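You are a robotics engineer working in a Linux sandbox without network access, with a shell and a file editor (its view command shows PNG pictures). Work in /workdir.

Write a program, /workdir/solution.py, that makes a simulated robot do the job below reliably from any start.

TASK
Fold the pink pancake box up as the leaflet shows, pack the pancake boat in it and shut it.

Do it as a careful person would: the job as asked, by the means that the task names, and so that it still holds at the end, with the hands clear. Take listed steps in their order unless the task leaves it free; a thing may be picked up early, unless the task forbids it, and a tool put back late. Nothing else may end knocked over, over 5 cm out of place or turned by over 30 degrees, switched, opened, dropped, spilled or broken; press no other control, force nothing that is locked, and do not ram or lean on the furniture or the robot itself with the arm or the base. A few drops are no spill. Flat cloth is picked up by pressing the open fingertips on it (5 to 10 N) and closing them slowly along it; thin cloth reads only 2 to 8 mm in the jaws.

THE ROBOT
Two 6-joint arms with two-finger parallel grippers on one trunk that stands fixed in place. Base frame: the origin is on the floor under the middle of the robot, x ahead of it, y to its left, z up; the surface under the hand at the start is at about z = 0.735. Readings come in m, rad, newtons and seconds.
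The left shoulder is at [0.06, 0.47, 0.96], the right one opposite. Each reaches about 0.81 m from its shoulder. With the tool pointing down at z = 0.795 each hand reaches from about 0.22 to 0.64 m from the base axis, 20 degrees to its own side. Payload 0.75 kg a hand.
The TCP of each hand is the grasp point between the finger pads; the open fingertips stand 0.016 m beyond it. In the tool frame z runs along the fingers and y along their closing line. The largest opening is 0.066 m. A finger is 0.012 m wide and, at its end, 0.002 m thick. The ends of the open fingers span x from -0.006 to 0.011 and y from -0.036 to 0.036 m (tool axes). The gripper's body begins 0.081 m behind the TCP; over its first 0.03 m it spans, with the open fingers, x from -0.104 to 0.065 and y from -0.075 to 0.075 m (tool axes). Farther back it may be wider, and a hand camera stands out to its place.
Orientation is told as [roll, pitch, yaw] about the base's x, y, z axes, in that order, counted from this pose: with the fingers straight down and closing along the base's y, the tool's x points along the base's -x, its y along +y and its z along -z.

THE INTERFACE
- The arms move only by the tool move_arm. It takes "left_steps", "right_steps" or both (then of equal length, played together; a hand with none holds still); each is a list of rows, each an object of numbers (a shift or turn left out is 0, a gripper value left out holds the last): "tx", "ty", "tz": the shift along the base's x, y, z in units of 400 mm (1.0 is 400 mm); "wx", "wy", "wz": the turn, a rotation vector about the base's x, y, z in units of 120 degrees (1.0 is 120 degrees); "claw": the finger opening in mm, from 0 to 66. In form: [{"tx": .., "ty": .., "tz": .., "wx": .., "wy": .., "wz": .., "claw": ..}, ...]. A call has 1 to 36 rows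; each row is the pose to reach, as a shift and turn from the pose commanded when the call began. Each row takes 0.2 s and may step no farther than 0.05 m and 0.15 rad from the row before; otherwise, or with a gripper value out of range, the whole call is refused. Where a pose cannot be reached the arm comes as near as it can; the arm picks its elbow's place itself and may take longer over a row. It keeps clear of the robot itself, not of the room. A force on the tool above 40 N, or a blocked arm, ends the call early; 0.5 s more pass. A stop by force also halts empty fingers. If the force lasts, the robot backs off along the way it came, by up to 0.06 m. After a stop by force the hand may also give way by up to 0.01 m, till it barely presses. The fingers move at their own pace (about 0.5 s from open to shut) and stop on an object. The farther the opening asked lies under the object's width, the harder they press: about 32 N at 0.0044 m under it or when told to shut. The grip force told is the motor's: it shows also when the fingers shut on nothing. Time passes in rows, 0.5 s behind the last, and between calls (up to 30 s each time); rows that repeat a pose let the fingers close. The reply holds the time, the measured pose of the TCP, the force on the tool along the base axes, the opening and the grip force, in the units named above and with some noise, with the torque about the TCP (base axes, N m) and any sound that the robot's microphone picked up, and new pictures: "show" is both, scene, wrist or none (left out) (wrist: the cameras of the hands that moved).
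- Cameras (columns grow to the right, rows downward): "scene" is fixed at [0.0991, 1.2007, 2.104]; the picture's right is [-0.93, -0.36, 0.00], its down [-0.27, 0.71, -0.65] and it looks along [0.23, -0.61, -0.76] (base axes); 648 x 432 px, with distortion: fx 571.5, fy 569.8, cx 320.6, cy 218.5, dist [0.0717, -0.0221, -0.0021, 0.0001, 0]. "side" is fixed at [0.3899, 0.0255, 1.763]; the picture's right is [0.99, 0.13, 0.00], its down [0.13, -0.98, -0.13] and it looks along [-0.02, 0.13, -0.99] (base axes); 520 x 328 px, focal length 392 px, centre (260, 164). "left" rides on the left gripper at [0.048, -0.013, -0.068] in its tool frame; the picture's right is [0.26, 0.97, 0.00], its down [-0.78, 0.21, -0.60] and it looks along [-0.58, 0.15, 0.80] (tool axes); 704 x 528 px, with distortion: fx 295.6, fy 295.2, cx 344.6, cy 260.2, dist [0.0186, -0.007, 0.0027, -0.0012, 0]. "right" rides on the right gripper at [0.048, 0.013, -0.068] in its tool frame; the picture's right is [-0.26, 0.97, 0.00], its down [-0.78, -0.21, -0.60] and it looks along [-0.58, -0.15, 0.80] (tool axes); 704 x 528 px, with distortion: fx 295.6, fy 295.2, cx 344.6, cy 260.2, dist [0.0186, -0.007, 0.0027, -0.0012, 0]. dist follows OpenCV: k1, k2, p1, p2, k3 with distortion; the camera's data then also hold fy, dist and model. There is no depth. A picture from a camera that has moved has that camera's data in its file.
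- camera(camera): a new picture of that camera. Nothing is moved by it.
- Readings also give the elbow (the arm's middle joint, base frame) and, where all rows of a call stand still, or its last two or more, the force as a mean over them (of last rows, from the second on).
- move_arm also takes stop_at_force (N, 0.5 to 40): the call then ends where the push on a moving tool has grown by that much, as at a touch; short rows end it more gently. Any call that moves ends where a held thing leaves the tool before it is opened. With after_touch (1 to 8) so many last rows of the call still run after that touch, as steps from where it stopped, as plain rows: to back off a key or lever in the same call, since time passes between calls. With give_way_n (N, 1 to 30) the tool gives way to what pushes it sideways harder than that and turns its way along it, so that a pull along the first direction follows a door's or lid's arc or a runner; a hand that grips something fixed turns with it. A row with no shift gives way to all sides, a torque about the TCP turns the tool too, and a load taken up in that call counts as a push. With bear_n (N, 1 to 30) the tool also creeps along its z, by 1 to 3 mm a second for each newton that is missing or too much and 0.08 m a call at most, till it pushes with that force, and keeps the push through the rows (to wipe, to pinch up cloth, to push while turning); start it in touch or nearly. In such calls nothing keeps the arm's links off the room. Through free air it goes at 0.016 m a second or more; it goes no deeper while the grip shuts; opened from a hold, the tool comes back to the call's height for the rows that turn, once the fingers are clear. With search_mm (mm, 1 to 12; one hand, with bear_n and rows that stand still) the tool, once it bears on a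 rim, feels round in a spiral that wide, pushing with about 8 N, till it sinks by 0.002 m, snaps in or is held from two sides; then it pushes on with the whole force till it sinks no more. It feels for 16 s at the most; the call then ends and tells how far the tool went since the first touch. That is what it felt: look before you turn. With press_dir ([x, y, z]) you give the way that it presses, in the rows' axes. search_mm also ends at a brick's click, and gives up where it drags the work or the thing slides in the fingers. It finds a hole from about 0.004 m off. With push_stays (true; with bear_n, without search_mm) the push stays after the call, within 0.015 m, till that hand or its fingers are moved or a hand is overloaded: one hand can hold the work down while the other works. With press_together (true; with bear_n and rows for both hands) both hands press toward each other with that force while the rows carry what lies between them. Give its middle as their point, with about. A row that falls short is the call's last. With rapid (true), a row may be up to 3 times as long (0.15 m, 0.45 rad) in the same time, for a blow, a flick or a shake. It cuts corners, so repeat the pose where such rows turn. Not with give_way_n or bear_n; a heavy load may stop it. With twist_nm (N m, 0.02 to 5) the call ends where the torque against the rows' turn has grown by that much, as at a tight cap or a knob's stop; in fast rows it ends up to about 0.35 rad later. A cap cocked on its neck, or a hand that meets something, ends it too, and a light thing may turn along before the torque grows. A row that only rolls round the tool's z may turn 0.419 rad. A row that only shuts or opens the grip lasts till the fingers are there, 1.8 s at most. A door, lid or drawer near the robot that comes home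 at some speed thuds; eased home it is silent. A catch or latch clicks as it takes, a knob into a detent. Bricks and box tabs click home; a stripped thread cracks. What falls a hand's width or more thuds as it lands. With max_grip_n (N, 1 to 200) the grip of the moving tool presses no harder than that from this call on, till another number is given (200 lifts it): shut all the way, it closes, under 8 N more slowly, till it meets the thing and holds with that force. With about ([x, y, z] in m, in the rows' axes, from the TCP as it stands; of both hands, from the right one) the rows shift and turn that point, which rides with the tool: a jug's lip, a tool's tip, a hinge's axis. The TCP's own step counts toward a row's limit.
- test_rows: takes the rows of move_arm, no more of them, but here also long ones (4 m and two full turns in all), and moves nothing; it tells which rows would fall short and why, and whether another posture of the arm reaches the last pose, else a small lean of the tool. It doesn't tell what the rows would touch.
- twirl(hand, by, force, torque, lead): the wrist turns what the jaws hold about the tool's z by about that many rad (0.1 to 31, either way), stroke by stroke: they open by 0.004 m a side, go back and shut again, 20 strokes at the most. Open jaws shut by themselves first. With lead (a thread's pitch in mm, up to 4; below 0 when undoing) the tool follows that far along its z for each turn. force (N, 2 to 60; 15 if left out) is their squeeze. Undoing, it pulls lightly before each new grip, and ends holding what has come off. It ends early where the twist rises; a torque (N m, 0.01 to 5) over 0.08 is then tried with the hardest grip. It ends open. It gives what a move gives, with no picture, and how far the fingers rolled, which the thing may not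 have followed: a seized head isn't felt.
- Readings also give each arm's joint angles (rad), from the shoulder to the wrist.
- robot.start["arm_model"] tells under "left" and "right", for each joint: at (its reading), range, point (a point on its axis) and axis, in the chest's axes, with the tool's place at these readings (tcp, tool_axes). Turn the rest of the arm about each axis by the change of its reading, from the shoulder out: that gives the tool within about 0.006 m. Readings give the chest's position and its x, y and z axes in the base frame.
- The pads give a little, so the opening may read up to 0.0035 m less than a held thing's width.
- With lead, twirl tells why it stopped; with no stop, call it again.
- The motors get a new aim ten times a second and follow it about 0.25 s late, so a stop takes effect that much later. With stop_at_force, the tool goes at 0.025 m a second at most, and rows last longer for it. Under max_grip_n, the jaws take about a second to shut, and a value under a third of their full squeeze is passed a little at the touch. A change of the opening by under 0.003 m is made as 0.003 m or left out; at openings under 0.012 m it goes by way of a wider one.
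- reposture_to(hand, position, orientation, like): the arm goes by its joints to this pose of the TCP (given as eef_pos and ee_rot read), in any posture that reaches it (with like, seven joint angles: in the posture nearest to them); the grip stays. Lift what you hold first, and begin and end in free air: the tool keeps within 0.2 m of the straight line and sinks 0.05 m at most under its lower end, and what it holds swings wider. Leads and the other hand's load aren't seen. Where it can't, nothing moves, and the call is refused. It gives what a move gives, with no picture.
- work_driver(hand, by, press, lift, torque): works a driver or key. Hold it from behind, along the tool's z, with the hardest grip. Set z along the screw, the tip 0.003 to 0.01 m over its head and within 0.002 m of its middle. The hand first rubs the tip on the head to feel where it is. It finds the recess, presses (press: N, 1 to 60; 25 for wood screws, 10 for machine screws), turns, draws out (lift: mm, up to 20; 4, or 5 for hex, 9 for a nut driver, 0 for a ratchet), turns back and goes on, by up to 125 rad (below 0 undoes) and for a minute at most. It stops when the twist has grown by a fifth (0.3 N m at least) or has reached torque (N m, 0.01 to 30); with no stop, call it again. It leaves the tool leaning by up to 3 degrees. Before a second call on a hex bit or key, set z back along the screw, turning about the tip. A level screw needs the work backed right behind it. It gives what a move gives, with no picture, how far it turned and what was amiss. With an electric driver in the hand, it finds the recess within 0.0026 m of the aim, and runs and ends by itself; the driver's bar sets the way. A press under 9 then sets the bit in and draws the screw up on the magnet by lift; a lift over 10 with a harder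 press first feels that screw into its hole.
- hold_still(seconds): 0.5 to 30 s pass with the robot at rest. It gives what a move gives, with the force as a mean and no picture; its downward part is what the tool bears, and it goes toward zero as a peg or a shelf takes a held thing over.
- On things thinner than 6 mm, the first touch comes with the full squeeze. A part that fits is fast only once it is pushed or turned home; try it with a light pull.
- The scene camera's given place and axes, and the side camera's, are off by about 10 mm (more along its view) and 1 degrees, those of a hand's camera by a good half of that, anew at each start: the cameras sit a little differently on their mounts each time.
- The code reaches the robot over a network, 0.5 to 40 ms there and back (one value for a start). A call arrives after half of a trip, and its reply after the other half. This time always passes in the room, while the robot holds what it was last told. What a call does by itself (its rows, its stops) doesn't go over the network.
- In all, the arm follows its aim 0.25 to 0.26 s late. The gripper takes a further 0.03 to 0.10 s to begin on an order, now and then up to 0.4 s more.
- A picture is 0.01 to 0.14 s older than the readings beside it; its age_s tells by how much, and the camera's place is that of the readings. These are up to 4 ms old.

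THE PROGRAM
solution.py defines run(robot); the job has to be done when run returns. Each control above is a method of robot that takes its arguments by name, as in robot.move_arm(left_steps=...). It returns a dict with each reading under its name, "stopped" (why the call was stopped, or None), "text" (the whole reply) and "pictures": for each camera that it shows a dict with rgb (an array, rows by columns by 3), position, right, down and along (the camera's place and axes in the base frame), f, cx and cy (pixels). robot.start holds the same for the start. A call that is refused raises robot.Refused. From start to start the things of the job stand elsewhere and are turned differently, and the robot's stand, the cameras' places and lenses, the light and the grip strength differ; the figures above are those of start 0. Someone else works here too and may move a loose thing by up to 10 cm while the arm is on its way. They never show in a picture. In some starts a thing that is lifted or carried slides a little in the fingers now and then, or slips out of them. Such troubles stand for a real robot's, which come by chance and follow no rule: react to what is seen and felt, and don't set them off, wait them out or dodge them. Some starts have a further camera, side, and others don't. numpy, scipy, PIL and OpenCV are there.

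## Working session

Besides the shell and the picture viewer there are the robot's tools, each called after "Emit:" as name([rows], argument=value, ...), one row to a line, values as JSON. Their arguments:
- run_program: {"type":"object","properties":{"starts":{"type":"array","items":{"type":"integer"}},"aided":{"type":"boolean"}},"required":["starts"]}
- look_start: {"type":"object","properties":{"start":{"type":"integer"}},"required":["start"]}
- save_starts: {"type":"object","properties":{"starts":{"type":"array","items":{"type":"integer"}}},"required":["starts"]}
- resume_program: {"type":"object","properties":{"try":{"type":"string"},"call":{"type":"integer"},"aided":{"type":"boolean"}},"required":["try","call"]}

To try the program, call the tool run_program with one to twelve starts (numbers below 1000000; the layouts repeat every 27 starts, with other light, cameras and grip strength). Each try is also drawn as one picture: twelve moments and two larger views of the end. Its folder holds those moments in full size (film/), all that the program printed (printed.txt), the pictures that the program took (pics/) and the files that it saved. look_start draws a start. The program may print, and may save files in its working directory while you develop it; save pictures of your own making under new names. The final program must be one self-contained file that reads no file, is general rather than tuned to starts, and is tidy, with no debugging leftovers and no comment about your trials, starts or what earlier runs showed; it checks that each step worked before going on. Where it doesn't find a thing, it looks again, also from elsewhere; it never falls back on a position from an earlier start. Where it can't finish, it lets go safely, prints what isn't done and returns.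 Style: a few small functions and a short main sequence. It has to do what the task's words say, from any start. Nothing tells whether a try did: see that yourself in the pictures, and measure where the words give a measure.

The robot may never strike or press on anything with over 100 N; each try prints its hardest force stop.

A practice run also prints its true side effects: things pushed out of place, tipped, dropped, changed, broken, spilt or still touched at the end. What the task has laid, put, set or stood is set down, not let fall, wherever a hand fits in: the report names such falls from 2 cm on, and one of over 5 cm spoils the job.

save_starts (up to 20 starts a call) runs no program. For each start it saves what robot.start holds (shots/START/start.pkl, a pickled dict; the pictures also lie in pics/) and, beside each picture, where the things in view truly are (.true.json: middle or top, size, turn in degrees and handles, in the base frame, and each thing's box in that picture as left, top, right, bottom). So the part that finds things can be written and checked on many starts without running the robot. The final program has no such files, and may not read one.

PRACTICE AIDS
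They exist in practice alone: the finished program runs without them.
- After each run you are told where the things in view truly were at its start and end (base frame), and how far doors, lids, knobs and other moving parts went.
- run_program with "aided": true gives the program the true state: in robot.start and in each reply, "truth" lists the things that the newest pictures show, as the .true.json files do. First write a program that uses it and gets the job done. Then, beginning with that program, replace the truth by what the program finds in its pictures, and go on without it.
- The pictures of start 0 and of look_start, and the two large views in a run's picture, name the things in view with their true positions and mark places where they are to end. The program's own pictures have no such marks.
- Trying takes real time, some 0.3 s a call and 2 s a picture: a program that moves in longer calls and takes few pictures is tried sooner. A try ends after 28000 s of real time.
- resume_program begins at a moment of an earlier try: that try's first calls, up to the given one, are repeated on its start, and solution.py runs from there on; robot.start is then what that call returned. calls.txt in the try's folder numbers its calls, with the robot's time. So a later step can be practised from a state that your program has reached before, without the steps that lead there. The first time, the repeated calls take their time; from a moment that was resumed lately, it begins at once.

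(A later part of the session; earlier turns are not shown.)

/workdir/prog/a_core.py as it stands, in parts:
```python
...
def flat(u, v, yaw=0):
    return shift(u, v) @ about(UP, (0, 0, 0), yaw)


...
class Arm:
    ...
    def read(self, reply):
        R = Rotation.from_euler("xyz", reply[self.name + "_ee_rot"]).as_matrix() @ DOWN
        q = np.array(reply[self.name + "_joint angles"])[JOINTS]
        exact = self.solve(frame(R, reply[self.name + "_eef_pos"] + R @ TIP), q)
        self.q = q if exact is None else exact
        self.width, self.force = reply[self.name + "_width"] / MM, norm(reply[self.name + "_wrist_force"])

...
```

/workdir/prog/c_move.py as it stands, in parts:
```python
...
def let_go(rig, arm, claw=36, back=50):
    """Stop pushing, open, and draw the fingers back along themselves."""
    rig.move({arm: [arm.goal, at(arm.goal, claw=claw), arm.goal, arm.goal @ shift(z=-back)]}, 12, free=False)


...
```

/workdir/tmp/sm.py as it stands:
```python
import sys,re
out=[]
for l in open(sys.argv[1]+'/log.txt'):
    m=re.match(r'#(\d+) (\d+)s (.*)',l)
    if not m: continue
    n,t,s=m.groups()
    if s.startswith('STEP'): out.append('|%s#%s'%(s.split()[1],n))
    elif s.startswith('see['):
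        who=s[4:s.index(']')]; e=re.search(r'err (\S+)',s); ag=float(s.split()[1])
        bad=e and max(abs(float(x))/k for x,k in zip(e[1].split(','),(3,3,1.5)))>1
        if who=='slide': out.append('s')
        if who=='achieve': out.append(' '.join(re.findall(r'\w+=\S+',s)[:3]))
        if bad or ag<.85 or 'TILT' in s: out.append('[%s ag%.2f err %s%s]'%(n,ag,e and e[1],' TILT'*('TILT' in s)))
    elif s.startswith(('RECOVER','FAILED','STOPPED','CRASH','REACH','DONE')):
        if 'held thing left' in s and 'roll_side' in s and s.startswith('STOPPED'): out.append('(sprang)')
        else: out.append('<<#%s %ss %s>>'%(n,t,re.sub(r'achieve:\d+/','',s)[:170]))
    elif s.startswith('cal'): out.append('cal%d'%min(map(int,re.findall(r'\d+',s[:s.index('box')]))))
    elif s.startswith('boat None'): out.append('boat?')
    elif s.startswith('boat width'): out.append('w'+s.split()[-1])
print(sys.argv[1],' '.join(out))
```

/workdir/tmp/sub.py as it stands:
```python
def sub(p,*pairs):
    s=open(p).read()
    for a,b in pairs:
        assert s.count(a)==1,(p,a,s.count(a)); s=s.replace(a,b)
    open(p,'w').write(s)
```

```bash
cd /workdir && cat prog/c_move.py prog/d_fold.py
```

```text
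# ---------------------------------------------------------------- getting about

FLAT_PLACE, TRAY_PLACE = flat(298, 46), flat(372, 0)


def route(arm, pose, claw, height=85):
    """Waypoints over the walls to a pose; the hand turns at that end of the way which is farther out."""
    A, B = lifted(arm.goal, height), lifted(pose, height)
    spot = max(A, B, key=lambda T: arm.side * T[1, 3])[:3, 3]
    for via in [[]] * int(near(A, B, 2000, 125)) + [[mirrored(arm, 0, 0, 0, 0, lean, toward)] for lean, toward in ((20, 90), (5, 90), (20, 30))]:
        way = [A] + [frame(T[:3, :3], spot) for T in (A, *via, B)] + [at(B, claw=claw), pose]
        if arm.follows(way):
            return way
    raise Mishap(f"the {arm.name} hand finds no way to {pose[:3, 3].round(3)}")


def travel(rig, arm, pose, claw, height=85):
    """Go to a pose given in the box's frame."""
    rig.move({arm: route(arm, rig.box @ pose, claw, height)})
    rig.settle(arm)


def placed(rig, waypoints):
    return [(rig.box @ pose, rig.box[:3, :3] @ push, claw) for pose, push, claw in map(at, waypoints)]


def work(rig, arm, waypoints, speed):
    """Work on the card with one hand while the other, if it holds the card, braces against its pushes."""
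    path, other = arm.trace(placed(rig, waypoints), speed), rig.other(arm)
    aims = {arm: arm.lead(path)}
    if other.push.any() and (other.push[:2].any() or any(push[:2].any() for _, push, _ in path)):
        aims[other] = other.lead([(other.goal, np.r_[-0.7 * push[:2], other.push[2]], other.claw) for _, push, _ in path])
    rig.play(aims)


def both(rig, waypoints, speed):
    """Lead the hands along mirrored ways, so that their pushes on the box cancel."""
    rig.move({arm: placed(rig, waypoints(arm)) for arm in rig.arms}, speed, free=False)


def bear_down(rig, arm, force):
    """Press harder, but stay well short of the reading at which the robot stops."""
    while arm.push[2] > 1 - force and arm.force < 25:
        rig.move({arm: [at(arm.goal, arm.push - 3 * UP)]})


def hold(rig, arm, pose, claw=0):
    """Pin the card to the table."""
    travel(rig, arm, raised(pose, 6), claw)
    rig.move({arm: placed(rig, [pose, at(pose, -13 * UP)])}, 4)
    bear_down(rig, arm, 16)


def check_pinch(arm):
    if not 1 < arm.width < 15:
        raise Mishap(f"the {arm.name} hand missed the card")
    arm.holding = True


def pinch(rig, arm, pose, claw, height=85):
    """Slide the open fingers over the card's edge and shut them on its faces."""
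    travel(rig, arm, pose @ shift(z=-45), claw, height)
    work(rig, arm, [pose], 10)
    rig.grip(arm, 0)
    check_pinch(arm)


def bring_back(rig, arm, place=TRAY_PLACE):
    """Slide the box back to its place with the hand that pinches it."""
    if not near(rig.box, place, 6, 2.5):
        rig.move({arm: [place @ inv(rig.box) @ arm.goal]}, 8, free=False)
        rig.box = place


def let_go(rig, arm, claw=36, back=50):
    """Stop pushing, open, and draw the fingers back along themselves."""
    rig.move({arm: [arm.goal, at(arm.goal, claw=claw), arm.goal, arm.goal @ shift(z=-back)]}, 12, free=False)


def leave(rig, arm, height=85):
    rig.move({arm: [arm.goal, lifted(arm.goal, height)]}, free=False)


# ---------------------------------------------------------------- keeping track of the box

LOOKOUT = (-15, 150, 150, -90, 20, 90)
SURVEY = [(20, 120, 150, 0, 20, 130), (0, 130, 90, -60, 25, 90), (20, 122, 110, -110, 10, 60), (-30, 150, 60, -40, 35, 100),
          (30, 120, 100, 10, 35, 60), (-20, 110, 130, -20, 25, 170), (60, 120, 110, -125, 30, 110), (10, 124, 70, -70, 0, 0)]


def beside(box, arm, view):
    """A pose for looking, as near the box as the arm gets with ease."""
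    x, y = box[:2, 3] / MM
    return flat(np.clip(x, 300, 360), arm.side * np.clip(arm.side * y, -45, 230)) @ mirrored(arm, *view)


def free_arms(rig):
    return [arm for arm in rig.arms if not arm.push.any()]


def find_box(rig):
    """Search the table for the box, from where the hands are and then from other places."""
    for y in (None, 0, 200, -150):
        if y is not None:
            rig.move({arm: route(arm, beside(flat(320, y), arm, (0, 150, 250, -45, 15, 110)), 66, 250) for arm in free_arms(rig)})
        views = [rig.look(arm) for arm in free_arms(rig)]
        box, angles = fit_box(views, search_box(views, rig.angles), rig.angles)
        if agreement(views, box, angles) > 0.75:
            rig.box = box
            return
    raise Unfinished("the box is not to be seen")


def inspect(rig, expected=()):
    """Look at the box with the free hands and measure its pose and folds; `expected` holds the angles just worked for."""
    for _ in range(2):
        rig.move({arm: route(arm, beside(rig.box, arm, LOOKOUT), 66) for arm in free_arms(rig)})
        views = [rig.look(arm) for arm in free_arms(rig)]
        box, angles = measure(views, rig.box, rig.angles, dict(expected))
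        if agreement(views, box, angles) > 0.75:
            rig.box, rig.angles = box, angles
            return
        find_box(rig)
    raise Unfinished("the box does not look as it should")


def survey(rig):
    """Tie both arms to the flat blank; gives how many pictures agree, for the arm with fewer."""
    fits = [Calibration(arm, rig.box) for arm in rig.arms]
    rig.move({arm: route(arm, beside(rig.box, arm, SURVEY[0]), 66, 150) for arm in rig.arms})
    for view in SURVEY:
        rig.move({arm: [beside(rig.box, arm, view)] for arm in rig.arms})
        for fit in fits:
            fit.add(rig.look(fit.arm))
    as_read = [inv(arm.base) @ rig.box for arm in rig.arms]
    rig.box = flat(*np.mean([[*T[:2, 3] / MM, yaw_of(T)] for T in as_read], 0))
    for arm, T in zip(rig.arms, as_read):
        arm.base = rig.box @ inv(T)
        arm.goal = arm.pose()
    return min(np.sum(fit.support() > 25) for fit in fits)


def calibrate(rig, needed):
    """Survey the blank until enough pictures agree; a survey with fewer is thrown away."""
    models = [(arm.base, arm.zero, arm.mount) for arm in rig.arms]
    for _ in range(3):
        if survey(rig) >= needed:
            return
        for arm, model in zip(rig.arms, models):
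            arm.base, arm.zero, arm.mount = model
            arm.goal = arm.pose()
        find_box(rig)
    raise Unfinished("the pictures of the blank do not agree")


def drag(rig, goal):
    """Press a fingertip of each hand on the flat card and slide it to a place."""
    def touch(arm, box, spot):
        x, y, _ = box[:3, 3] / MM + box[:3, :3] @ (spot[0], arm.side * spot[1], 0)
        return mirrored(arm, x, arm.side * y, 4, 0, 28, np.interp(x, [320, 450], [90, 125]))
    ways = {}
    for arm in rig.arms:
        for spot in ((0, 125), (40, 125), (-40, 125), (-20, 195), (-40, 210), (40, 70), (-35, 70)):
            way = [touch(arm, blend(rig.box, goal, k), spot) for k in np.linspace(0, 1, 8)]
            if all(arm.room(pose) > 3 and pose[0, 3] > 0.25 for pose in way):
                ways.setdefault(arm, way)
    if not ways:
        raise Unfinished("the box is out of reach")
    rig.move({arm: route(arm, raised(way[0], 6), 0) for arm, way in ways.items()})
    press, paths = -6 * UP, {}
    for arm, way in ways.items():
        pull = press + 2.7 * unit(gap(way[0], way[-1])[0])
        paths[arm] = [way[0], at(way[0], press), *(at(pose, pull) for pose in way), at(way[-1], press), way[-1], raised(way[-1], 4)]
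    rig.move(paths, 8, free=False)


def slide(rig, goal):
    for _ in range(9):
        if near(rig.box, goal, 6, 2.5):
            return
        move, turn = map(norm, gap(rig.box, goal))
        drag(rig, blend(rig.box, goal, min(1 + 3 * MM / (move + 0.125 * turn), 0.14 / move)))
        inspect(rig)
    raise Unfinished("the blank does not slide to where both hands reach it")


# ---------------------------------------------------------------- folding the tray

class Crease:
    """A level crease through (u, v); its flap reaches `length` toward the heading `out`. Stiffness is in N m / rad."""

    def __init__(self, u, v, out, length, stiffness, claw=50, spin=0, lean=25, skew=0):
        self.point, self.out, self.length, self.stiffness = np.array([u, v, 1.0]), out, length, stiffness
        self.claw, self.spin, self.lean, self.toward = claw, spin, lean, out + skew

    def along(self, angle):
        return heading(self.out) * np.cos(np.radians(angle)) + UP * np.sin(np.radians(angle))

    def spring(self, radius, angle):
        """The force that holds the flap at this angle."""
        return self.stiffness / MM * min(np.radians(angle), 0.42 * np.radians(angle) + 0.1) / radius * self.along(angle + 90)

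    def pad(self, radius, angle, lean, claw=None):
        """Pose with the tip of the outer finger on the flap."""
        pose = hand(*(self.point + radius * self.along(angle)), self.spin, lean, self.toward)
        return finger(pose, np.sign(pose[:3, 1] @ self.along(0)), claw or self.claw)

    def under(self, radius, angle, push=(0, 0, 0)):
        """Waypoint with that finger behind the flap; the other one closes up as the flap goes over."""
        claw = np.interp(angle, [60, 130], [self.claw, 24])
        return at(self.pad(radius, angle, self.lean + angle / 12, claw), push, claw)


def prise(rig, arm, crease):
    """Bear on a flat flap's cut edge with one fingertip and lift it until the crease takes a set."""
    def edge(off, angle):
        return crease.pad(crease.length + off, angle, 5)

    def bear(angle):
        return at(edge(-1, angle), -8 * crease.along(angle) + min(1.5, angle / 12) * crease.along(angle + 90))
    travel(rig, arm, raised(edge(5, 0), 6), crease.claw)
    touch = [at(raised(edge(5, 0), -1), -3 * UP), at(raised(edge(-1, 0), -1), -2 * UP - 3 * crease.along(0))]
    work(rig, arm, touch + [bear(a) for a in range(0, 43, 3)] + [bear(42)] * 5, 2)
    work(rig, arm, [edge(1, 42), edge(9, 37)], 4)


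def overfold(rig, arm, crease, top):
    """With a finger under a flap, lay it over and hold it there, so that it springs back to upright."""
    def bend(angle):
        depth, ahead = np.interp(angle, [30, 90], [18, 11]), np.interp(angle, [30, 80], [32, 0])
        return crease.under(crease.length - depth, angle, crease.spring(crease.length - 11, angle + ahead))
    work(rig, arm, [bend(a) for a in range(20, 129, 12)], 6)
    work(rig, arm, [bend(a) for a in np.linspace(132, top, 6)], 2)
    rig.wait(8)
    work(rig, arm, [crease.under(crease.length - 11, a) for a in range(top - 15, 60, -15)] + [crease.under(crease.length + 20, 65)], 10)


def fold_back_ear(rig, arm):
    other, ear = rig.other(arm), Crease(82, 95 * arm.side, 90 * arm.side, 54.5, 0.06)
    slide(rig, FLAT_PLACE)
    hold(rig, other, finger(hand(82, -68 * arm.side, 3.3), arm.side, 56), claw=56)
    if rig.angles.get(arm.name + " back ear", 0) < 12:
        prise(rig, arm, ear)
    travel(rig, arm, ear.pad(65.5, 20, 26), ear.claw)
    work(rig, arm, [ear.under(60.5, 5), ear.under(49.5, 6)], 6)
    overfold(rig, arm, ear, 166)
    leave(rig, other)


def bend_back(rig, arm):
    """Take the back wall by its standing ear and crease it, so that it stays off the table."""
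    def grip(angle):
        return about([0, -1, 0], [59, 0, 1.5], angle) @ mirrored(arm, 89, 95, 36.5, 0, 39, 0)
    other, wall = rig.other(arm), Crease(59, 0, 0, 58, 0.5)
    slide(rig, FLAT_PLACE)
    hold(rig, other, mirrored(other, -10, 30, 4, 0, 30, 90))
    inspect(rig, {"back": rig.angles.get("back", 0)})
    rest = max(0, rig.angles["back"])
    travel(rig, arm, shift(v=-7 * arm.side) @ grip(rest), 50)
    work(rig, arm, [at(grip(rest), claw=20)], 4)
    rig.grip(arm, 0)
    check_pinch(arm)
    work(rig, arm, [at(grip(a), 0.9 * norm(wall.spring(46, a + 12)) * wall.along(a + 140)) for a in np.linspace(rest + 10, 84, 10)], 5)
    rig.wait(8)
    work(rig, arm, [grip(a) for a in (72, 60, 48)], 6)
    let_go(rig, arm, 30, 45)
    leave(rig, other)


def fold_front(rig, arm):
    """Rock the blank on its back crease, slip a finger under the front wall, pin the floor and lay the wall over."""
    def press(u, z):
        return mirrored(other, u, 15, z, 90, 25, 100)

    def rocker(change):
        return press(*(back.point + 48 * back.along(rig.angles["back"] + change) + 2.5 * UP)[::2])
    other, back = rig.other(arm), Crease(59, 0, 0, 58, 0.5)
    front = Crease(-59, 45 * arm.side, 180, 57.8, 0.36, claw=64, spin=-90 * arm.side, lean=22, skew=-25 * arm.side)
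    slide(rig, TRAY_PLACE)
    travel(rig, arm, front.pad(64, 14, 12), front.claw)
    if rig.angles.get("front", 0) < 25:
        travel(rig, other, rocker(20), 0)
        work(rig, other, [rocker(-13)], 4)
        work(rig, arm, [front.pad(55, 17, 18), front.under(43, 15)], 4)
        work(rig, other, [rocker(10), press(22, 35)], 8)
    travel(rig, other, press(22, 18), 0, min(85, other.goal[2, 3] / MM))
    work(rig, other, [press(22, 12), at(press(22, 4), (-1, 0, -10))], 2)
    bear_down(rig, other, 19)
    overfold(rig, arm, front, 153)
    leave(rig, other)


def fold_front_ear(rig, arm):
    """Hold the front wall leaning out, lead its ear round with one finger and squeeze it against the wall."""
    def peg(angle, claw):
        u, v, _ = (-59, 95, 0) + 32 * heading(90 - angle)
        return at(about([0, 1, 0], [-59, 0, 1.5], -7) @ mirrored(arm, u - claw / 2, v - 4, 34, -90, np.interp(angle, [-60, 90], [10, 28]), 90), claw=claw)
    other = rig.other(arm)
    grip = mirrored(other, -59, 52, 32, -90, 28, 90)
    pinch(rig, other, grip, 36)
    bring_back(rig, other)
    work(rig, other, [at(about([0, 1, 0], [-59, 0, 1.5], -8) @ grip, -10 * UP)], 3)
    inspect(rig, {"front": 82})
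    travel(rig, arm, peg(-95, 0)[0], 0)
    work(rig, arm, [peg(a, np.clip(a + 30, 0, 48)) for a in range(-80, 121, 20)], 6)
    work(rig, arm, [peg(135, 30), peg(150, 20), peg(165, 10)], 3)
    rig.wait(7)
    work(rig, arm, [peg(150, 24), peg(120, 44), peg(95, 50), peg(65, 50)], 8)
    leave(rig, arm)
    let_go(rig, other)


def hold_back(rig, arm):
    """Take the back wall by its ear, stand it up and bear down on it."""
    def grip(angle):
        return about([0, -1, 0], [59, 0, 1.5], angle - 90) @ mirrored(arm, 19, 95, 31.5, -180, 40, 180)
    rest = rig.angles["back"]
    travel(rig, arm, shift(v=-5 * arm.side) @ grip(rest), 50, 95)
    work(rig, arm, [at(grip(rest), claw=20)], 4)
    rig.grip(arm, 0)
    check_pinch(arm)
    bring_back(rig, arm, flat(0, 28 * arm.side) @ TRAY_PLACE)
    work(rig, arm, [at(grip(a), -np.interp(a, [30, 60, 90], [4, 13, 17]) * UP) for a in np.linspace(rest, 90, 9)], 4)
    rig.angles["back"] = 89


def lid_frame(angle):
    """Turns what is given for the upright lid to where it is when shut by `angle`."""
    return about([0, -1, 0], [59, 0, 59.6], angle)


def set_lid_back(rig, arm):
    """Bend the lid back, so that a hand has room over the box."""
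    def touch(angle):
        return mirrored(arm, *(lid_frame(angle) @ shift(52, 50, 163))[:3, 3] / MM, 0, 28, 170)
    travel(rig, arm, touch(12), 0, 150)
    work(rig, arm, [touch(-10), touch(-25), at(touch(-45), [2, 0, -1])], 6)
    rig.wait(5)
    work(rig, arm, [touch(-15), touch(12)], 10)


def upright(arm, v, z, lean=0, claw=0):
    """Waypoint for the side wall with the inner fingertip at (v, z); the hand leans away from the lid."""
    pose = about([0, 1, 0], [-14, 0, z], -12) @ mirrored(arm, -14, v, z, 0, lean, 90)
    return at(finger(pose, -arm.side, claw), claw=claw)


def hold_side(rig, arm):
    """Pinch a finished side wall and bear down on it."""
    pose = upright(arm, 95, 25)[0]
    pinch(rig, arm, pose, 28, 70)
    bring_back(rig, arm)
    work(rig, arm, [at(pose, -15 * UP)], 3)


def lift_side(rig, arm):
    """Prise up the flap's end, reach under it and bend the whole flap off the table."""
    side = Crease(-10, 98.2 * arm.side, 90 * arm.side, 120, 0.13)
    prise(rig, arm, Crease(-10, 160 * arm.side, 90 * arm.side, 58.5, 0.06))
    arc = [at(side.pad(np.interp(a, [0, 60], [110, 92]), a, 35), side.spring(100, a)) for a in range(8, 65, 8)]
    work(rig, arm, [side.pad(135, 8, 30), side.pad(128, 2, 30), side.pad(110, 2, 30), *arc], 6)
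    rig.wait(3)
    work(rig, arm, [side.pad(95, 45, 35), side.pad(100, 25, 35), side.pad(150, 20, 35)], 10)


ROLL = [(228, 32, 45, 20), (185, 38, 48, 26), (164, 55, 52, 48), (146, 70, 55, 64), (124, 82, 55, 66), (100, 86, 55, 66), (80, 85, 55, 66), (65, 77, 50, 66),
        (58, 65, 38, 59), (56, 55, 26, 51), (57, 46, 12, 44), (61, 38, 3, 39), (66, 27, 0, 34), (68, 20, 0, 32), (71, 14, 0, 29)]


def roll_side(rig, arm):
    """Stand the outer wall up, roll the inner wall down over the ears and squeeze it lightly, so that its tabs find the slots."""
    way, rig.clicks = [upright(arm, *step) for step in ROLL], 0
    travel(rig, arm, way[0][0], way[0][2])
    work(rig, arm, way, 5)
    work(rig, arm, [upright(arm, 82, 14, 0, 18), upright(arm, 89, 14, 0, 12)], 3)
    rig.grip(arm, 0)
    for force in (13, 17, 10):
        if not rig.clicks:
            work(rig, arm, [upright(arm, 89, 14, 0, 12)] * 3, 3)
            rig.grip(arm, 0, max_grip_n=force)
            work(rig, arm, [upright(arm, 95.5, 14), at(upright(arm, 95.5, 11)[0], -8 * UP)], 1.5)
            rig.wait(1)
    rig.grip(arm, 14, max_grip_n=200)
    let_go(rig, arm, 24, 62)


def press_tabs(rig, arm):
    top = mirrored(arm, -20, 91, 61, -90, 15, 180)
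    travel(rig, arm, raised(top, 7), 0, 70)
    work(rig, arm, [at(top, -15 * UP)], 2)
    rig.wait(8)
    work(rig, arm, [top, raised(top, 20), shift(0, 50 * arm.side, 30) @ top], 10)


def side_angles(arm, wall, rim, lining):
    return {arm.name + " wall": wall, arm.name + " rim": rim, arm.name + " lining": lining}


def fold_side(rig, arm):
    other = rig.other(arm)
    if rig.angles.get(other.name + " wall", 0) > 75:
        hold_side(rig, other)
    else:
        hold_back(rig, other)
    inspect(rig)
    if rig.angles.get("lid", 0) > -10:
        set_lid_back(rig, arm)
        inspect(rig, {"lid": -17})
    if rig.angles.get(arm.name + " wall", 0) < 15:
        lift_side(rig, arm)
        inspect(rig, side_angles(arm, 25, 4, 14))
    if rig.angles[arm.name + " wall"] < 15 or rig.angles["back"] < 80 or rig.angles["lid"] > -10:
        raise Mishap(f"the {arm.name} flap, the back wall or the lid is not ready")
    if rig.angles[arm.name + " wall"] < 75 or not rig.clicks:
        roll_side(rig, arm)
        inspect(rig, side_angles(arm, 90, 90, 90))
    if rig.angles[arm.name + " wall"] > 75:
        press_tabs(rig, arm)
    if not rig.clicks:
        raise Mishap(f"the {arm.name} tabs did not click")
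    let_go(rig, other, 30, 42)
    rig.angles.update(dict.fromkeys(("front", "back", arm.name + " front ear", arm.name + " back ear"), LOCKED))
```

```bash
cd /workdir && cat prog/e_lid.py prog/f_main.py; cat mk.sh sm.sh
```

```text
# ---------------------------------------------------------------- the boat

PARK = flat(480, -260, 90)
GRIP_HEIGHT = 10


def find_boat(rig, arm):
    for x, y in ((400, -215), (400, -330), (380, -100), (300, -250)):
        rig.move({arm: route(arm, hand(x, y, 260, 0, 10, 220), 66)})
        boat = spot_boat(rig.look(arm))
        if boat is not None:
            return boat
    raise Unfinished("the boat is not to be seen")


def grip_on(arm, boat):
    """The hand's pose on the boat, in the boat's frame: it leans along the boat as far as the arm's reach needs."""
    grips = [hand(0, 0, GRIP_HEIGHT, 0, lean, 0) for lean in (0, 12, -12, 22, -22, 30, -30, 38, -38)]
    return max(grips, key=lambda grip: min(6, arm.room(boat @ grip)))


def take_boat(rig, arm, boat):
    """Look at the boat from close by and grip it lightly across its middle; gives its pose and the grip."""
    for _ in range(4):
        above = boat @ shift(-25, 0, 50)
        rig.move({arm: route(arm, above @ grip_on(arm, above), 66, 60)})
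        seen = spot_boat(rig.look(arm))
        seen = find_boat(rig, arm) if seen is None else min(seen, seen @ flat(0, 0, 180), key=lambda T: norm(gap(T, boat)[1]))
        steady, boat = near(seen, boat, 12, 6), seen
        if steady:
            grip = grip_on(arm, boat)
            rig.move({arm: [raised(boat @ grip, 38)]})
            rig.settle(arm)
            rig.move({arm: [boat @ grip]}, 8)
            rig.settle(arm)
            rig.grip(arm, 0, max_grip_n=5)
            rig.wait(1)
            check_boat(arm)
            return boat, grip
    raise Mishap("the boat does not stay where it was seen")


def check_boat(arm):
    if not 42 < arm.width < 58:
        raise Mishap("the boat is not in the hand")
    arm.holding = True


def carry(rig, arm, boat, grip, places):
    """Lead the boat through places and set it down at the last; if the way is blocked, bring it back."""
    try:
        rig.move({arm: [place @ grip for place in places[:-1]]}, 15)
        rig.settle(arm)
        check_boat(arm)
        rig.move({arm: [places[-1] @ grip]}, 5)
    except Mishap:
        if 42 < arm.width < 58:
            height = arm.goal[2, 3] / MM
            rig.move({arm: [lifted(places[1] @ grip, height), lifted(boat @ grip, height), boat @ grip]}, 10)
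        raise
    rig.settle(arm)
    rig.grip(arm, 58, max_grip_n=200)


def park_boat(rig, arm):
    """Set the boat aside, so that the blank has room."""
    for _ in range(4):
        boat = find_boat(rig, arm)
        if near(boat, PARK, 20, 25):
            return
        try:
            boat, grip = take_boat(rig, arm, boat)
            carry(rig, arm, boat, grip, [raised(boat, 15), raised(blend(boat, PARK, 0.5), 15), raised(PARK, 15), PARK])
            leave(rig, arm)
        except Mishap as mishap:
            recover(rig, mishap)
    raise Unfinished("the boat is in the blank's way")


def fetch_tray(rig):
    """Bring the open tray back, should it have been moved."""
    if rig.angles["lid"] < 0 and not near(rig.box, TRAY_PLACE, 14, 5):
        arm = rig.left if rig.box[1, 3] > 0 else rig.right
        hold_side(rig, arm)
        let_go(rig, arm, 28)
        inspect(rig)


def pack(rig, arm):
    """Carry the boat in from the side, leaning away from the lid, and check that it stands in the box."""
    def over(u, v, z):
        return rig.box @ hand(u, v, z, 90, 12, 180) @ inv(hand(0, 0, GRIP_HEIGHT))
    fetch_tray(rig)
    boat, grip = take_boat(rig, arm, find_boat(rig, arm))
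    way = [raised(boat, 15), over(-10, -265, 32), over(-10, -210, 32), over(-5, -200, 88), over(3, -3, 88), over(13, -3, 60), over(13, -3, 18.5)]
    carry(rig, arm, boat, grip, way)
    rig.move({arm: [over(13, -3, 45) @ grip, over(0, -30, 100) @ grip]}, 12)
    seen = spot_boat(rig.look(arm), CARD)
    rig.move({arm: [over(-30, -150, 120) @ grip]})
    if seen is None or norm(gap(seen, rig.box)[0]) > 30 * MM:
        raise Mishap("the boat is not in the box")


# ---------------------------------------------------------------- the lid

def tuck_frame(lid, angle):
    return lid_frame(lid) @ about([0, -1, 0], [59, 0, 174.3], angle)


def on_wing(arm, angle, lid, off=0):
    return lid_frame(lid) @ about(arm.side * UP, [59, 86.9 * arm.side, 0], angle) @ mirrored(arm, 59, 114, 139 + off, -90, 12, 90)


def swing_wings(rig):
    """Pinch both wings, swing them in and lower the lid until they stand between the side walls."""
    def swung(arm, share):
        angle = np.interp(share, [0.3, 1], [rig.angles.get(arm.name + " wing", 0), 91])
        return on_wing(arm, angle, np.interp(share, [0, 0.3], [rig.angles["lid"], 0]))
    for arm in rig.arms:
        travel(rig, arm, shift(v=48 * arm.side) @ swung(arm, 0), 60)
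    both(rig, lambda arm: [swung(arm, 0)] + [at(swung(arm, 0), claw=0)] * 3, 10)
    for arm in rig.arms:
        check_pinch(arm)
    both(rig, lambda arm: [at(swung(arm, k), -4 * UP) for k in np.linspace(0, 1, 11)], 8)
    both(rig, lambda arm: [at(on_wing(arm, 91, a), -4 * UP) for a in range(5, 56, 5)], 6)


def tuck_wings(rig, arm):
    """Fold the wings in; then press the lid further down, so that it no longer springs up far enough to let them out."""
    def release(arm):
        pose = on_wing(arm, 91, 55)
        away = [shift(v=v * arm.side) @ on_wing(arm, 91, 55, 45) for v in (0, 0, 60)]
        rig.move({arm: placed(rig, [at(pose, claw=14), pose, *away, mirrored(arm, -20, 160, 130, 0, 12, 90)])}, 12)

    def on_lid(angle):
        return mirrored(arm, *(lid_frame(angle) @ shift(61.5, 0, 145))[:3, 3] / MM + (0, 20, 0), -30, 20, 90)
    fetch_tray(rig)
    swing_wings(rig)
    release(arm)
    travel(rig, arm, on_lid(46), 0, 150)
    work(rig, arm, [at(on_lid(56), -2 * UP)], 3)
    release(rig.other(arm))
    work(rig, arm, [at(on_lid(a), -4 * UP) for a in (62, 68, 74)], 4)
    rig.wait(6)
    work(rig, arm, [on_lid(a) for a in range(68, 35, -8)], 6)


def crease_tuck(rig, arm):
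    """Pinch the tuck flap from the side and bend it over."""
    def grip(angle, lid=50):
        return tuck_frame(lid, angle) @ mirrored(arm, 59, 70, 200, 90, 90, 90)
    tuck = rig.angles.get("tuck", 0)
    first = grip(tuck, rig.angles["lid"])
    rig.move({arm: placed(rig, [mirrored(arm, -40, 180, 150, 20, 10, 90), at(first @ shift(z=-45), claw=50)])})
    rig.settle(arm)
    work(rig, arm, [first], 10)
    rig.grip(arm, 0)
    check_pinch(arm)
    work(rig, arm, [grip(a) for a in np.linspace(tuck, 100, 8)], 8)
    rig.wait(8)
    work(rig, arm, [grip(80), grip(60)], 8)
    let_go(rig, arm, 16, 45)
    rig.move({arm: placed(rig, [mirrored(arm, -30, 160, 190, -20, 30, 90)])})


def astride(arm, lid, tuck, on_tuck=36, force=0):
    """Waypoint with one fingertip on the outside of the tuck flap and one on the lid, pushing toward the lid's crease."""
    tips = [(tuck_frame(lid, tuck) @ shift(60.5, 0, 174.3 + on_tuck))[:3, 3], (lid_frame(lid) @ shift(60.5, 0, 146))[:3, 3]]
    y, middle = unit(tips[1] - tips[0]), (tips[0] + tips[1]) / 2
    x = np.cross(y, heading(90 * arm.side))
    z = -np.sign(x[2]) * x * np.cos(np.radians(25)) - heading(90 * arm.side) * np.sin(np.radians(25))
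    y = y * -np.sign(np.cross(y, z)[2])
    return at(frame(np.transpose([np.cross(y, z), y, z]), middle), force * unit((59, 0, 59.6) - tips[0] / MM), norm(tips[1] - tips[0]) / MM)


def lower_lid(rig, arm):
    """Fold the tuck flap under the lid between the fingers, let it down behind the front wall and press the lid home."""
    def press(lid, force):
        spot = (lid_frame(lid) @ shift(61, 0, 146))[:3, 3]
        pose = frame(p=spot) @ about([0, 1, 0], [0, 0, 0], -8) @ mirrored(arm, 0, 0, 0, -90, 20, 90)
        return at(finger(pose, np.sign(pose[0, 1]), 60), -force * UP, 60)
    lid, tuck = rig.angles["lid"], rig.angles["tuck"]
    travel(rig, arm, raised(astride(arm, lid, tuck)[0], 20), 66, 170)
    work(rig, arm, [astride(arm, 50, a, 36, np.interp(a, [tuck, 110], [0, 4])) for a in np.linspace(tuck, 110, 5)], 3)
    work(rig, arm, [astride(arm, 50, a, 36, 4) for a in (120, 130, 140, 150)], 3)
    rig.wait(6)
    work(rig, arm, [astride(arm, a, 140, 34, 3) for a in (55, 60, 66, 72)], 5)
    work(rig, arm, [astride(arm, 73, 120, 30, 2), astride(arm, 74, 104, 22, 1), astride(arm, 75, 85, 18)], 5)
    work(rig, arm, [press(76, 3), press(90, 5), press(90, 12)], 4)
    rig.wait(10)
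    leave(rig, arm, 120)


def shut(rig, arm):
    other = rig.other(arm)
    hold(rig, other, mirrored(other, 10, 94.5, 62, 0, 38, 90))
    inspect(rig)
    if rig.angles.get("tuck", 0) < 45 or rig.angles["lid"] > 58:
        crease_tuck(rig, arm)
        inspect(rig, {"lid": 52, "tuck": 52})
    lower_lid(rig, arm)
    leave(rig, other, 120)

# ---------------------------------------------------------------- the job

def recover(rig, reason):
    print("Letting go:", reason)
    for arm in sorted(rig.arms, key=lambda arm: (arm.holding, -arm.push[2])):
        with suppress(Mishap):
            rig.grip(arm, arm.claw, max_grip_n=200)
            let_go(rig, arm, min(66, arm.width + 24), 0)
        for retreat in (arm.goal @ shift(z=-50), raised(arm.goal, 50), raised(arm.goal, 25)):
            with suppress(Mishap):
                rig.move({arm: [retreat, lifted(retreat, 90)]}, 12, free=False)
                break


def achieve(rig, step, arm, expected, slack=20):
    """Do a step until the pictures show the first of the `expected` angles reached, but for `slack`."""
    for _ in range(3):
        try:
            step(rig, arm)
            smooth = True
        except Mishap as mishap:
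            recover(rig, mishap)
            smooth = False
        inspect(rig, expected)
        if smooth and all(abs(rig.angles[name] - expected[name]) < slack for name in list(expected)[:1]):
            return
    raise Unfinished(f"{step.__name__.replace('_', ' ')} failed three times")


def lay_out(rig):
    """Find the blank, clear the boat away and bring the blank to where both hands reach all of it."""
    for arm in rig.arms:
        rig.sync(arm)
        arm.relax()
    find_box(rig)
    calibrate(rig, 5)
    park_boat(rig, rig.right)
    inspect(rig)
    slide(rig, FLAT_PLACE)
    calibrate(rig, 7)
    inspect(rig)


def fold_tray(rig):
    left, right = rig.arms
    for arm in right, left:
        achieve(rig, fold_back_ear, arm, {arm.name + " back ear": 103})
    achieve(rig, bend_back, left, {"back": 34}, 12)
    achieve(rig, fold_front, right, {"front": 96, "left front ear": -45, "right front ear": -45})
    for arm in right, left:
        achieve(rig, fold_front_ear, arm, {arm.name + " front ear": 101})
    for arm in right, left:
        locked = side_angles(arm, LOCKED, LOCKED, LOCKED)
        achieve(rig, fold_side, arm, locked)
        rig.angles.update(locked)


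def fill(rig):
    achieve(rig, pack, rig.right, {})


def close(rig):
    achieve(rig, tuck_wings, rig.right, {"lid": 56, "left wing": 86, "right wing": 86}, 16)
    achieve(rig, shut, rig.left, {"lid": 90, "tuck": 90}, 8)


def run(robot):
    rig, stages = Rig(robot), [lay_out, fold_tray, fill, close]
    try:
        while stages:
            stages[0](rig)
            stages.pop(0)
        print("The boat is packed and the box is shut.")
    except (Mishap, Unfinished, robot.Refused) as reason:
        print("Not done:", ", ".join(stage.__name__.replace("_", " ") for stage in stages))
        recover(rig, reason)
#!/bin/sh
# mk.sh [extra dev files in prog/]
cd /workdir/prog; cat a_core.py b_see.py c_move.py d_fold.py e_lid.py f_main.py "$@" > ../solution.py; python3 -m py_compile ../solution.py
#!/bin/sh
# sm.sh [run number]: compact summary
cd /workdir/runs; n=${1:-$(ls -d */ | tail -1 | cut -c1-3)}; for d in ${n}_*; do python3 /workdir/tmp/sm.py $d; done
```

```bash
cd /workdir && python3 - <<'E'
exec(open('tmp/sub.py').read())
sub('prog/d_fold.py',("let_go(rig, other, 30, 42)","let_go(rig, other, 30, 20)"))
sub('prog/e_lid.py',("TRAY_PLACE, 14, 5)","TRAY_PLACE, 11, 5)"),("PARK = flat(480, -260, 90)","PARK = flat(477, -257, 90)"))
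E
./mk.sh z_dev.py && BOX=-30 HANDS=0 python3 tmp/dry.py 0 21 2>&1 | tail -8
```

```text
The boat is packed and the box is shut.
0 904s calibrate/survey l q5 14 ; calibrate/survey r q5 16 ; fold_tray/fold_front_ear l q5 15 ; fold_front_ear/let_go l q5 15 ; fold_tray/fold_front_ear r q5 15 ; fold_front_ear/let_go r q5 15 ; fold_side/roll_side r q5 16 ; fold_side/roll_side l q5 16 ; shut/lower_lid l stand 2 
The boat is packed and the box is shut.
21 908s calibrate/survey l q5 14 ; park_boat/carry r q5 8 ; slide/drag r limit 4 q2; calibrate/survey r q5 16 ; fold_tray/fold_front_ear l q5 15 ; fold_front_ear/let_go l q5 15 ; fold_tray/fold_front_ear r q5 15 ; fold_front_ear/let_go r q5 15 ; fold_side/roll_side r q5 16 ; fold_side/roll_side l q5 16 ; shut/lower_lid l stand 2 
```

Emit:
run_program(starts=[48,36,39,40,43,49,50,51,52], aided=true)

```text
start 48: the program ran to its end; ended at 1098 s after 432 calls; force stops 0; side effects: none; picture: runs/073_start48/film.png
truly, at the start (base frame, m): pink pancake box middle [0.408, 0.269, 0.736], turned -60.0 degrees; pancake boat middle [0.573, -0.039, 0.753], turned -173.0 degrees; pink pancake box inside top [0.412, 0.271, 0.738], turned -60.0 degrees; pink pancake box left back ear middle [0.423, 0.417, 0.736], turned to 0.0 degrees (shut 90.0, open 0.0); beater jar middle [0.585, -0.495, 0.791], turned -90.0 degrees; pink pancake box left outer wall middle [0.344, 0.379, 0.736], turned to -0.0 degrees (shut 90.0, open 0.0); pink pancake box left wall top middle [0.328, 0.407, 0.736], turned to 0.0 degrees (shut 90.0, open 0.0); pink pancake box left inner wall middle [0.312, 0.435, 0.736], turned to 0.0 degrees (shut 90.0, open 0.0); pink pancake box left lid wing middle [0.506, 0.45, 0.736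], turned to 0.0 degrees (shut 90.0, open 0.0); pink pancake box back wall middle [0.485, 0.313, 0.736], turned to -0.0 degrees (shut 90.0, open 0.0); pink pancake box left front ear middle [0.273, 0.33, 0.736], turned to -0.0 degrees (shut 90.0, open 0.0); pink pancake box lid middle [0.559, 0.356, 0.736], turned to -0.0 degrees (shut 90.0, open 0.0); wooden crank knob middle [0.56, -0.39, 0.753], turned -90.0 degrees; pink pancake box front wall middle [0.332, 0.225, 0.736], turned to 0.0 degrees (shut 90.0, open 0.0); pink pancake box tuck flap middle [0.631, 0.397, 0.736], turned to -0.0 degrees (shut 90.0, open 0.0); pink pancake box right back ear middle [0.544, 0.207, 0.736], turned to 0.0 degrees (shut 90.0, open 0.0)
truly, at the end (base frame, m): pink pancake box middle [0.361, -0.005, 0.736], turned -90.0 degrees; pancake boat middle [0.376, -0.007, 0.756], turned -91.0 degrees; pink pancake box inside top [0.365, -0.005, 0.738], turned -90.0 degrees; pink pancake box left wall top middle [0.361, 0.09, 0.795], turned to 90.0 degrees (shut 90.0, open 0.0); pink pancake box right wall top middle [0.361, -0.1, 0.795], turned to 89.9 degrees (shut 90.0, open 0.0); pink pancake box left lid wing middle [0.361, 0.083, 0.771], turned to 88.9 degrees (shut 90.0, open 0.0); pink pancake box right lid wing middle [0.361, -0.093, 0.771], turned to 87.8 degrees (shut 90.0, open 0.0); pink pancake box left outer wall middle [0.361, 0.094, 0.766], turned to 89.5 degrees (shut 90.0, open 0.0); pink pancake box right outer wall middle [0.361, -0.103, 0.766], turned to 89.6 degrees (shut 90.0, open 0.0); pink pancake box left front ear middle [0.328, 0.09, 0.765], turned to 89.5 degrees (shut 90.0, open 0.0); pink pancake box right front ear middle [0.328, -0.1, 0.765], turned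 to 89.9 degrees (shut 90.0, open 0.0); pink pancake box left inner wall middle [0.361, 0.087, 0.766], turned to 89.3 degrees (shut 90.0, open 0.0); pink pancake box right inner wall middle [0.361, -0.097, 0.766], turned to 90.5 degrees (shut 90.0, open 0.0); pink pancake box left back ear middle [0.393, 0.09, 0.764], turned to 89.5 degrees (shut 90.0, open 0.0); pink pancake box right back ear middle [0.393, -0.1, 0.764], turned to 90.0 degrees (shut 90.0, open 0.0); pink pancake box lid middle [0.361, -0.005, 0.792], turned to 90.9 degrees (shut 90.0, open 0.0)
truly, parts that move: pink pancake box left back ear turns from 90 (shut) to 0 (open) degrees: 0 at the start, 0 to 172 on the way, 89.5 at the end; pink pancake box left outer wall turns from 90 (shut) to 0 (open) degrees: -0 at the start, -0.1 to 90.8 on the way, 89.5 at the end; pink pancake box left wall top turns from 90 (shut) to 0 (open) degrees: 0 at the start, 0 to 98.8 on the way, 90 at the end; pink pancake box left inner wall turns from 90 (shut) to 0 (open) degrees: 0 at the start, 0 to 109.8 on the way, 89.3 at the end; pink pancake box left lid wing turns from 90 (shut) to 0 (open) degrees: 0 at the start, -0.4 to 90.1 on the way, 88.9 at the end; pink pancake box back wall turns from 90 (shut) to 0 (open) degrees: -0 at the start, -0 to 91.3 on the way, 91.3 at the end; pink pancake box left front ear turns from 90 (shut) to 0 (open) degrees: -0 at the start, -75.5 to 169.6 on the way, 89.5 at the end; pink pancake box lid turns from 90 (shut) to 0 (open) degrees: -0 at the start, -37.1 to 91 on the way, 90.9 at the end

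start 36: the program ran to its end; ended at 1044 s after 421 calls; force stops 0; side effects: none; picture: runs/073_start36/film.png
truly, at the start (base frame, m): pink pancake box middle [0.319, 0.094, 0.736], turned -94.0 degrees; pancake boat middle [0.505, -0.176, 0.753], turned -10.0 degrees; pink pancake box inside top [0.323, 0.093, 0.738], turned -94.0 degrees; pink pancake box left outer wall middle [0.328, 0.221, 0.736], turned to -0.0 degrees (shut 90.0, open 0.0); pink pancake box right inner wall middle [0.306, -0.098, 0.736], turned to 0.0 degrees (shut 90.0, open 0.0); pink pancake box left wall top middle [0.33, 0.253, 0.736], turned to 0.0 degrees (shut 90.0, open 0.0); pink pancake box right wall top middle [0.308, -0.066, 0.736], turned to 0.0 degrees (shut 90.0, open 0.0); pink pancake box left back ear middle [0.414, 0.208, 0.736], turned to 0.0 degrees (shut 90.0, open 0.0); pink pancake box left inner wall middle [0.332, 0.285, 0.736], turned to 0.0 degrees (shut 90.0, open 0.0); pink pancake box right outer wall middle [0.31, -0.034, 0.736], turned to -0.0 degrees (shut 90.0, open 0.0); pink pancake box right front ear middle [0.224, -0.021, 0.736], turned to -0.0 degrees (shut 90.0, open 0.0); pink pancake box left front ear middle [0.241, 0.22, 0.736], turned to -0.0 degrees (shut 90.0, open 0.0); pink pancake box back wall middle [0.407, 0.087, 0.736], turned to -0.0 degrees (shut 90.0, open 0.0); pink pancake box right back ear middle [0.397, -0.033, 0.736], turned to 0.0 degrees (shut 90.0, open 0.0); pink pancake box left lid wing middle [0.501, 0.19, 0.736], turned to 0.0 degrees (shut 90.0, open 0.0); pink pancake box front wall middle [0.231, 0.1, 0.736], turned to 0.0 degrees (shut 90.0, open 0.0)
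truly, at the end (base frame, m): pink pancake box middle [0.306, -0.101, 0.736], turned -46.0 degrees; pancake boat middle [0.298, -0.091, 0.756], turned -46.0 degrees; pink pancake box inside top [0.309, -0.098, 0.738], turned -46.0 degrees; pink pancake box right wall top middle [0.372, -0.17, 0.795], turned to 88.6 degrees (shut 90.0, open 0.0); pink pancake box lid middle [0.306, -0.101, 0.792], turned to 90.9 degrees (shut 90.0, open 0.0); pink pancake box right lid wing middle [0.367, -0.164, 0.771], turned to 88.9 degrees (shut 90.0, open 0.0); pink pancake box right inner wall middle [0.369, -0.167, 0.766], turned to 90.8 degrees (shut 90.0, open 0.0); pink pancake box right outer wall middle [0.374, -0.172, 0.766], turned to 89.5 degrees (shut 90.0, open 0.0); pink pancake box right front ear middle [0.348, -0.193, 0.765], turned to 89.5 degrees (shut 90.0, open 0.0); pink pancake box tuck flap middle [0.265, -0.14, 0.765], turned to 88.7 degrees (shut 90.0, open 0.0); pink pancake box front wall middle [0.263, -0.143, 0.765], turned to 89.2 degrees (shut 90.0, open 0.0); pink pancake box back wall middle [0.348, -0.061, 0.766], turned to 91.2 degrees (shut 90.0, open 0.0); pink pancake box left wall top middle [0.239, -0.033, 0.795], turned to 89.5 degrees (shut 90.0, open 0.0); pink pancake box left lid wing middle [0.245, -0.038, 0.771], turned to 88.8 degrees (shut 90.0, open 0.0); pink pancake box left inner wall middle [0.242, -0.036, 0.766], turned to 89.9 degrees (shut 90.0, open 0.0); pink pancake box left front ear middle [0.216, -0.056, 0.765], turned to 89.5 degrees (shut 90.0, open 0.0)
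truly, parts that move: pink pancake box left outer wall turns from 90 (shut) to 0 (open) degrees: -0 at the start, -0.7 to 90.8 on the way, 89.5 at the end; pink pancake box right inner wall turns from 90 (shut) to 0 (open) degrees: 0 at the start, 0 to 109.2 on the way, 90.8 at the end; pink pancake box left wall top turns from 90 (shut) to 0 (open) degrees: 0 at the start, -0.2 to 99 on the way, 89.5 at the end; pink pancake box right wall top turns from 90 (shut) to 0 (open) degrees: 0 at the start, -1.4 to 97.7 on the way, 88.6 at the end; pink pancake box left back ear turns from 90 (shut) to 0 (open) degrees: 0 at the start, 0 to 172 on the way, 89.7 at the end; pink pancake box left inner wall turns from 90 (shut) to 0 (open) degrees: 0 at the start, 0 to 110.6 on the way, 89.9 at the end; pink pancake box right outer wall turns from 90 (shut) to 0 (open) degrees: -0 at the start, -0 to 91 on the way, 89.5 at the end; pink pancake box right front ear turns from 90 (shut) to 0 (open) degrees: -0 at the start, -75.8 to 171.3 on the way, 89.5 at the end

start 39: the program ran to its end; ended at 1059 s after 420 calls; force stops 0; side effects: none; picture: runs/073_start39/film.png
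truly, at the start (base frame, m): pink pancake box middle [0.315, 0.059, 0.736], turned -52.0 degrees; pancake boat middle [0.497, -0.224, 0.753], turned -84.0 degrees; pink pancake box inside top [0.318, 0.061, 0.738], turned -52.0 degrees; pink pancake box back wall middle [0.385, 0.113, 0.736], turned to -0.0 degrees (shut 90.0, open 0.0); pink pancake box left back ear middle [0.31, 0.208, 0.736], turned to 0.0 degrees (shut 90.0, open 0.0); pink pancake box left outer wall middle [0.237, 0.16, 0.736], turned to -0.0 degrees (shut 90.0, open 0.0); pink pancake box right front ear middle [0.321, -0.09, 0.736], turned to -0.0 degrees (shut 90.0, open 0.0); pink pancake box lid middle [0.453, 0.166, 0.736], turned to -0.0 degrees (shut 90.0, open 0.0); pink pancake box front wall middle [0.246, 0.005, 0.736], turned to 0.0 degrees (shut 90.0, open 0.0); pink pancake box left wall top middle [0.217, 0.185, 0.736], turned to 0.0 degrees (shut 90.0, open 0.0); pink pancake box right wall top middle [0.413, -0.068, 0.736], turned to 0.0 degrees (shut 90.0, open 0.0); pink pancake box right outer wall middle [0.393, -0.042, 0.736], turned to -0.0 degrees (shut 90.0, open 0.0); pink pancake box left lid wing middle [0.388, 0.252, 0.736], turned to 0.0 degrees (shut 90.0, open 0.0); pink pancake box right back ear middle [0.458, 0.016, 0.736], turned to 0.0 degrees (shut 90.0, open 0.0); pink pancake box right inner wall middle [0.432, -0.093, 0.736], turned to 0.0 degrees (shut 90.0, open 0.0); pink pancake box left front ear middle [0.172, 0.101, 0.736], turned to -0.0 degrees (shut 90.0, open 0.0)
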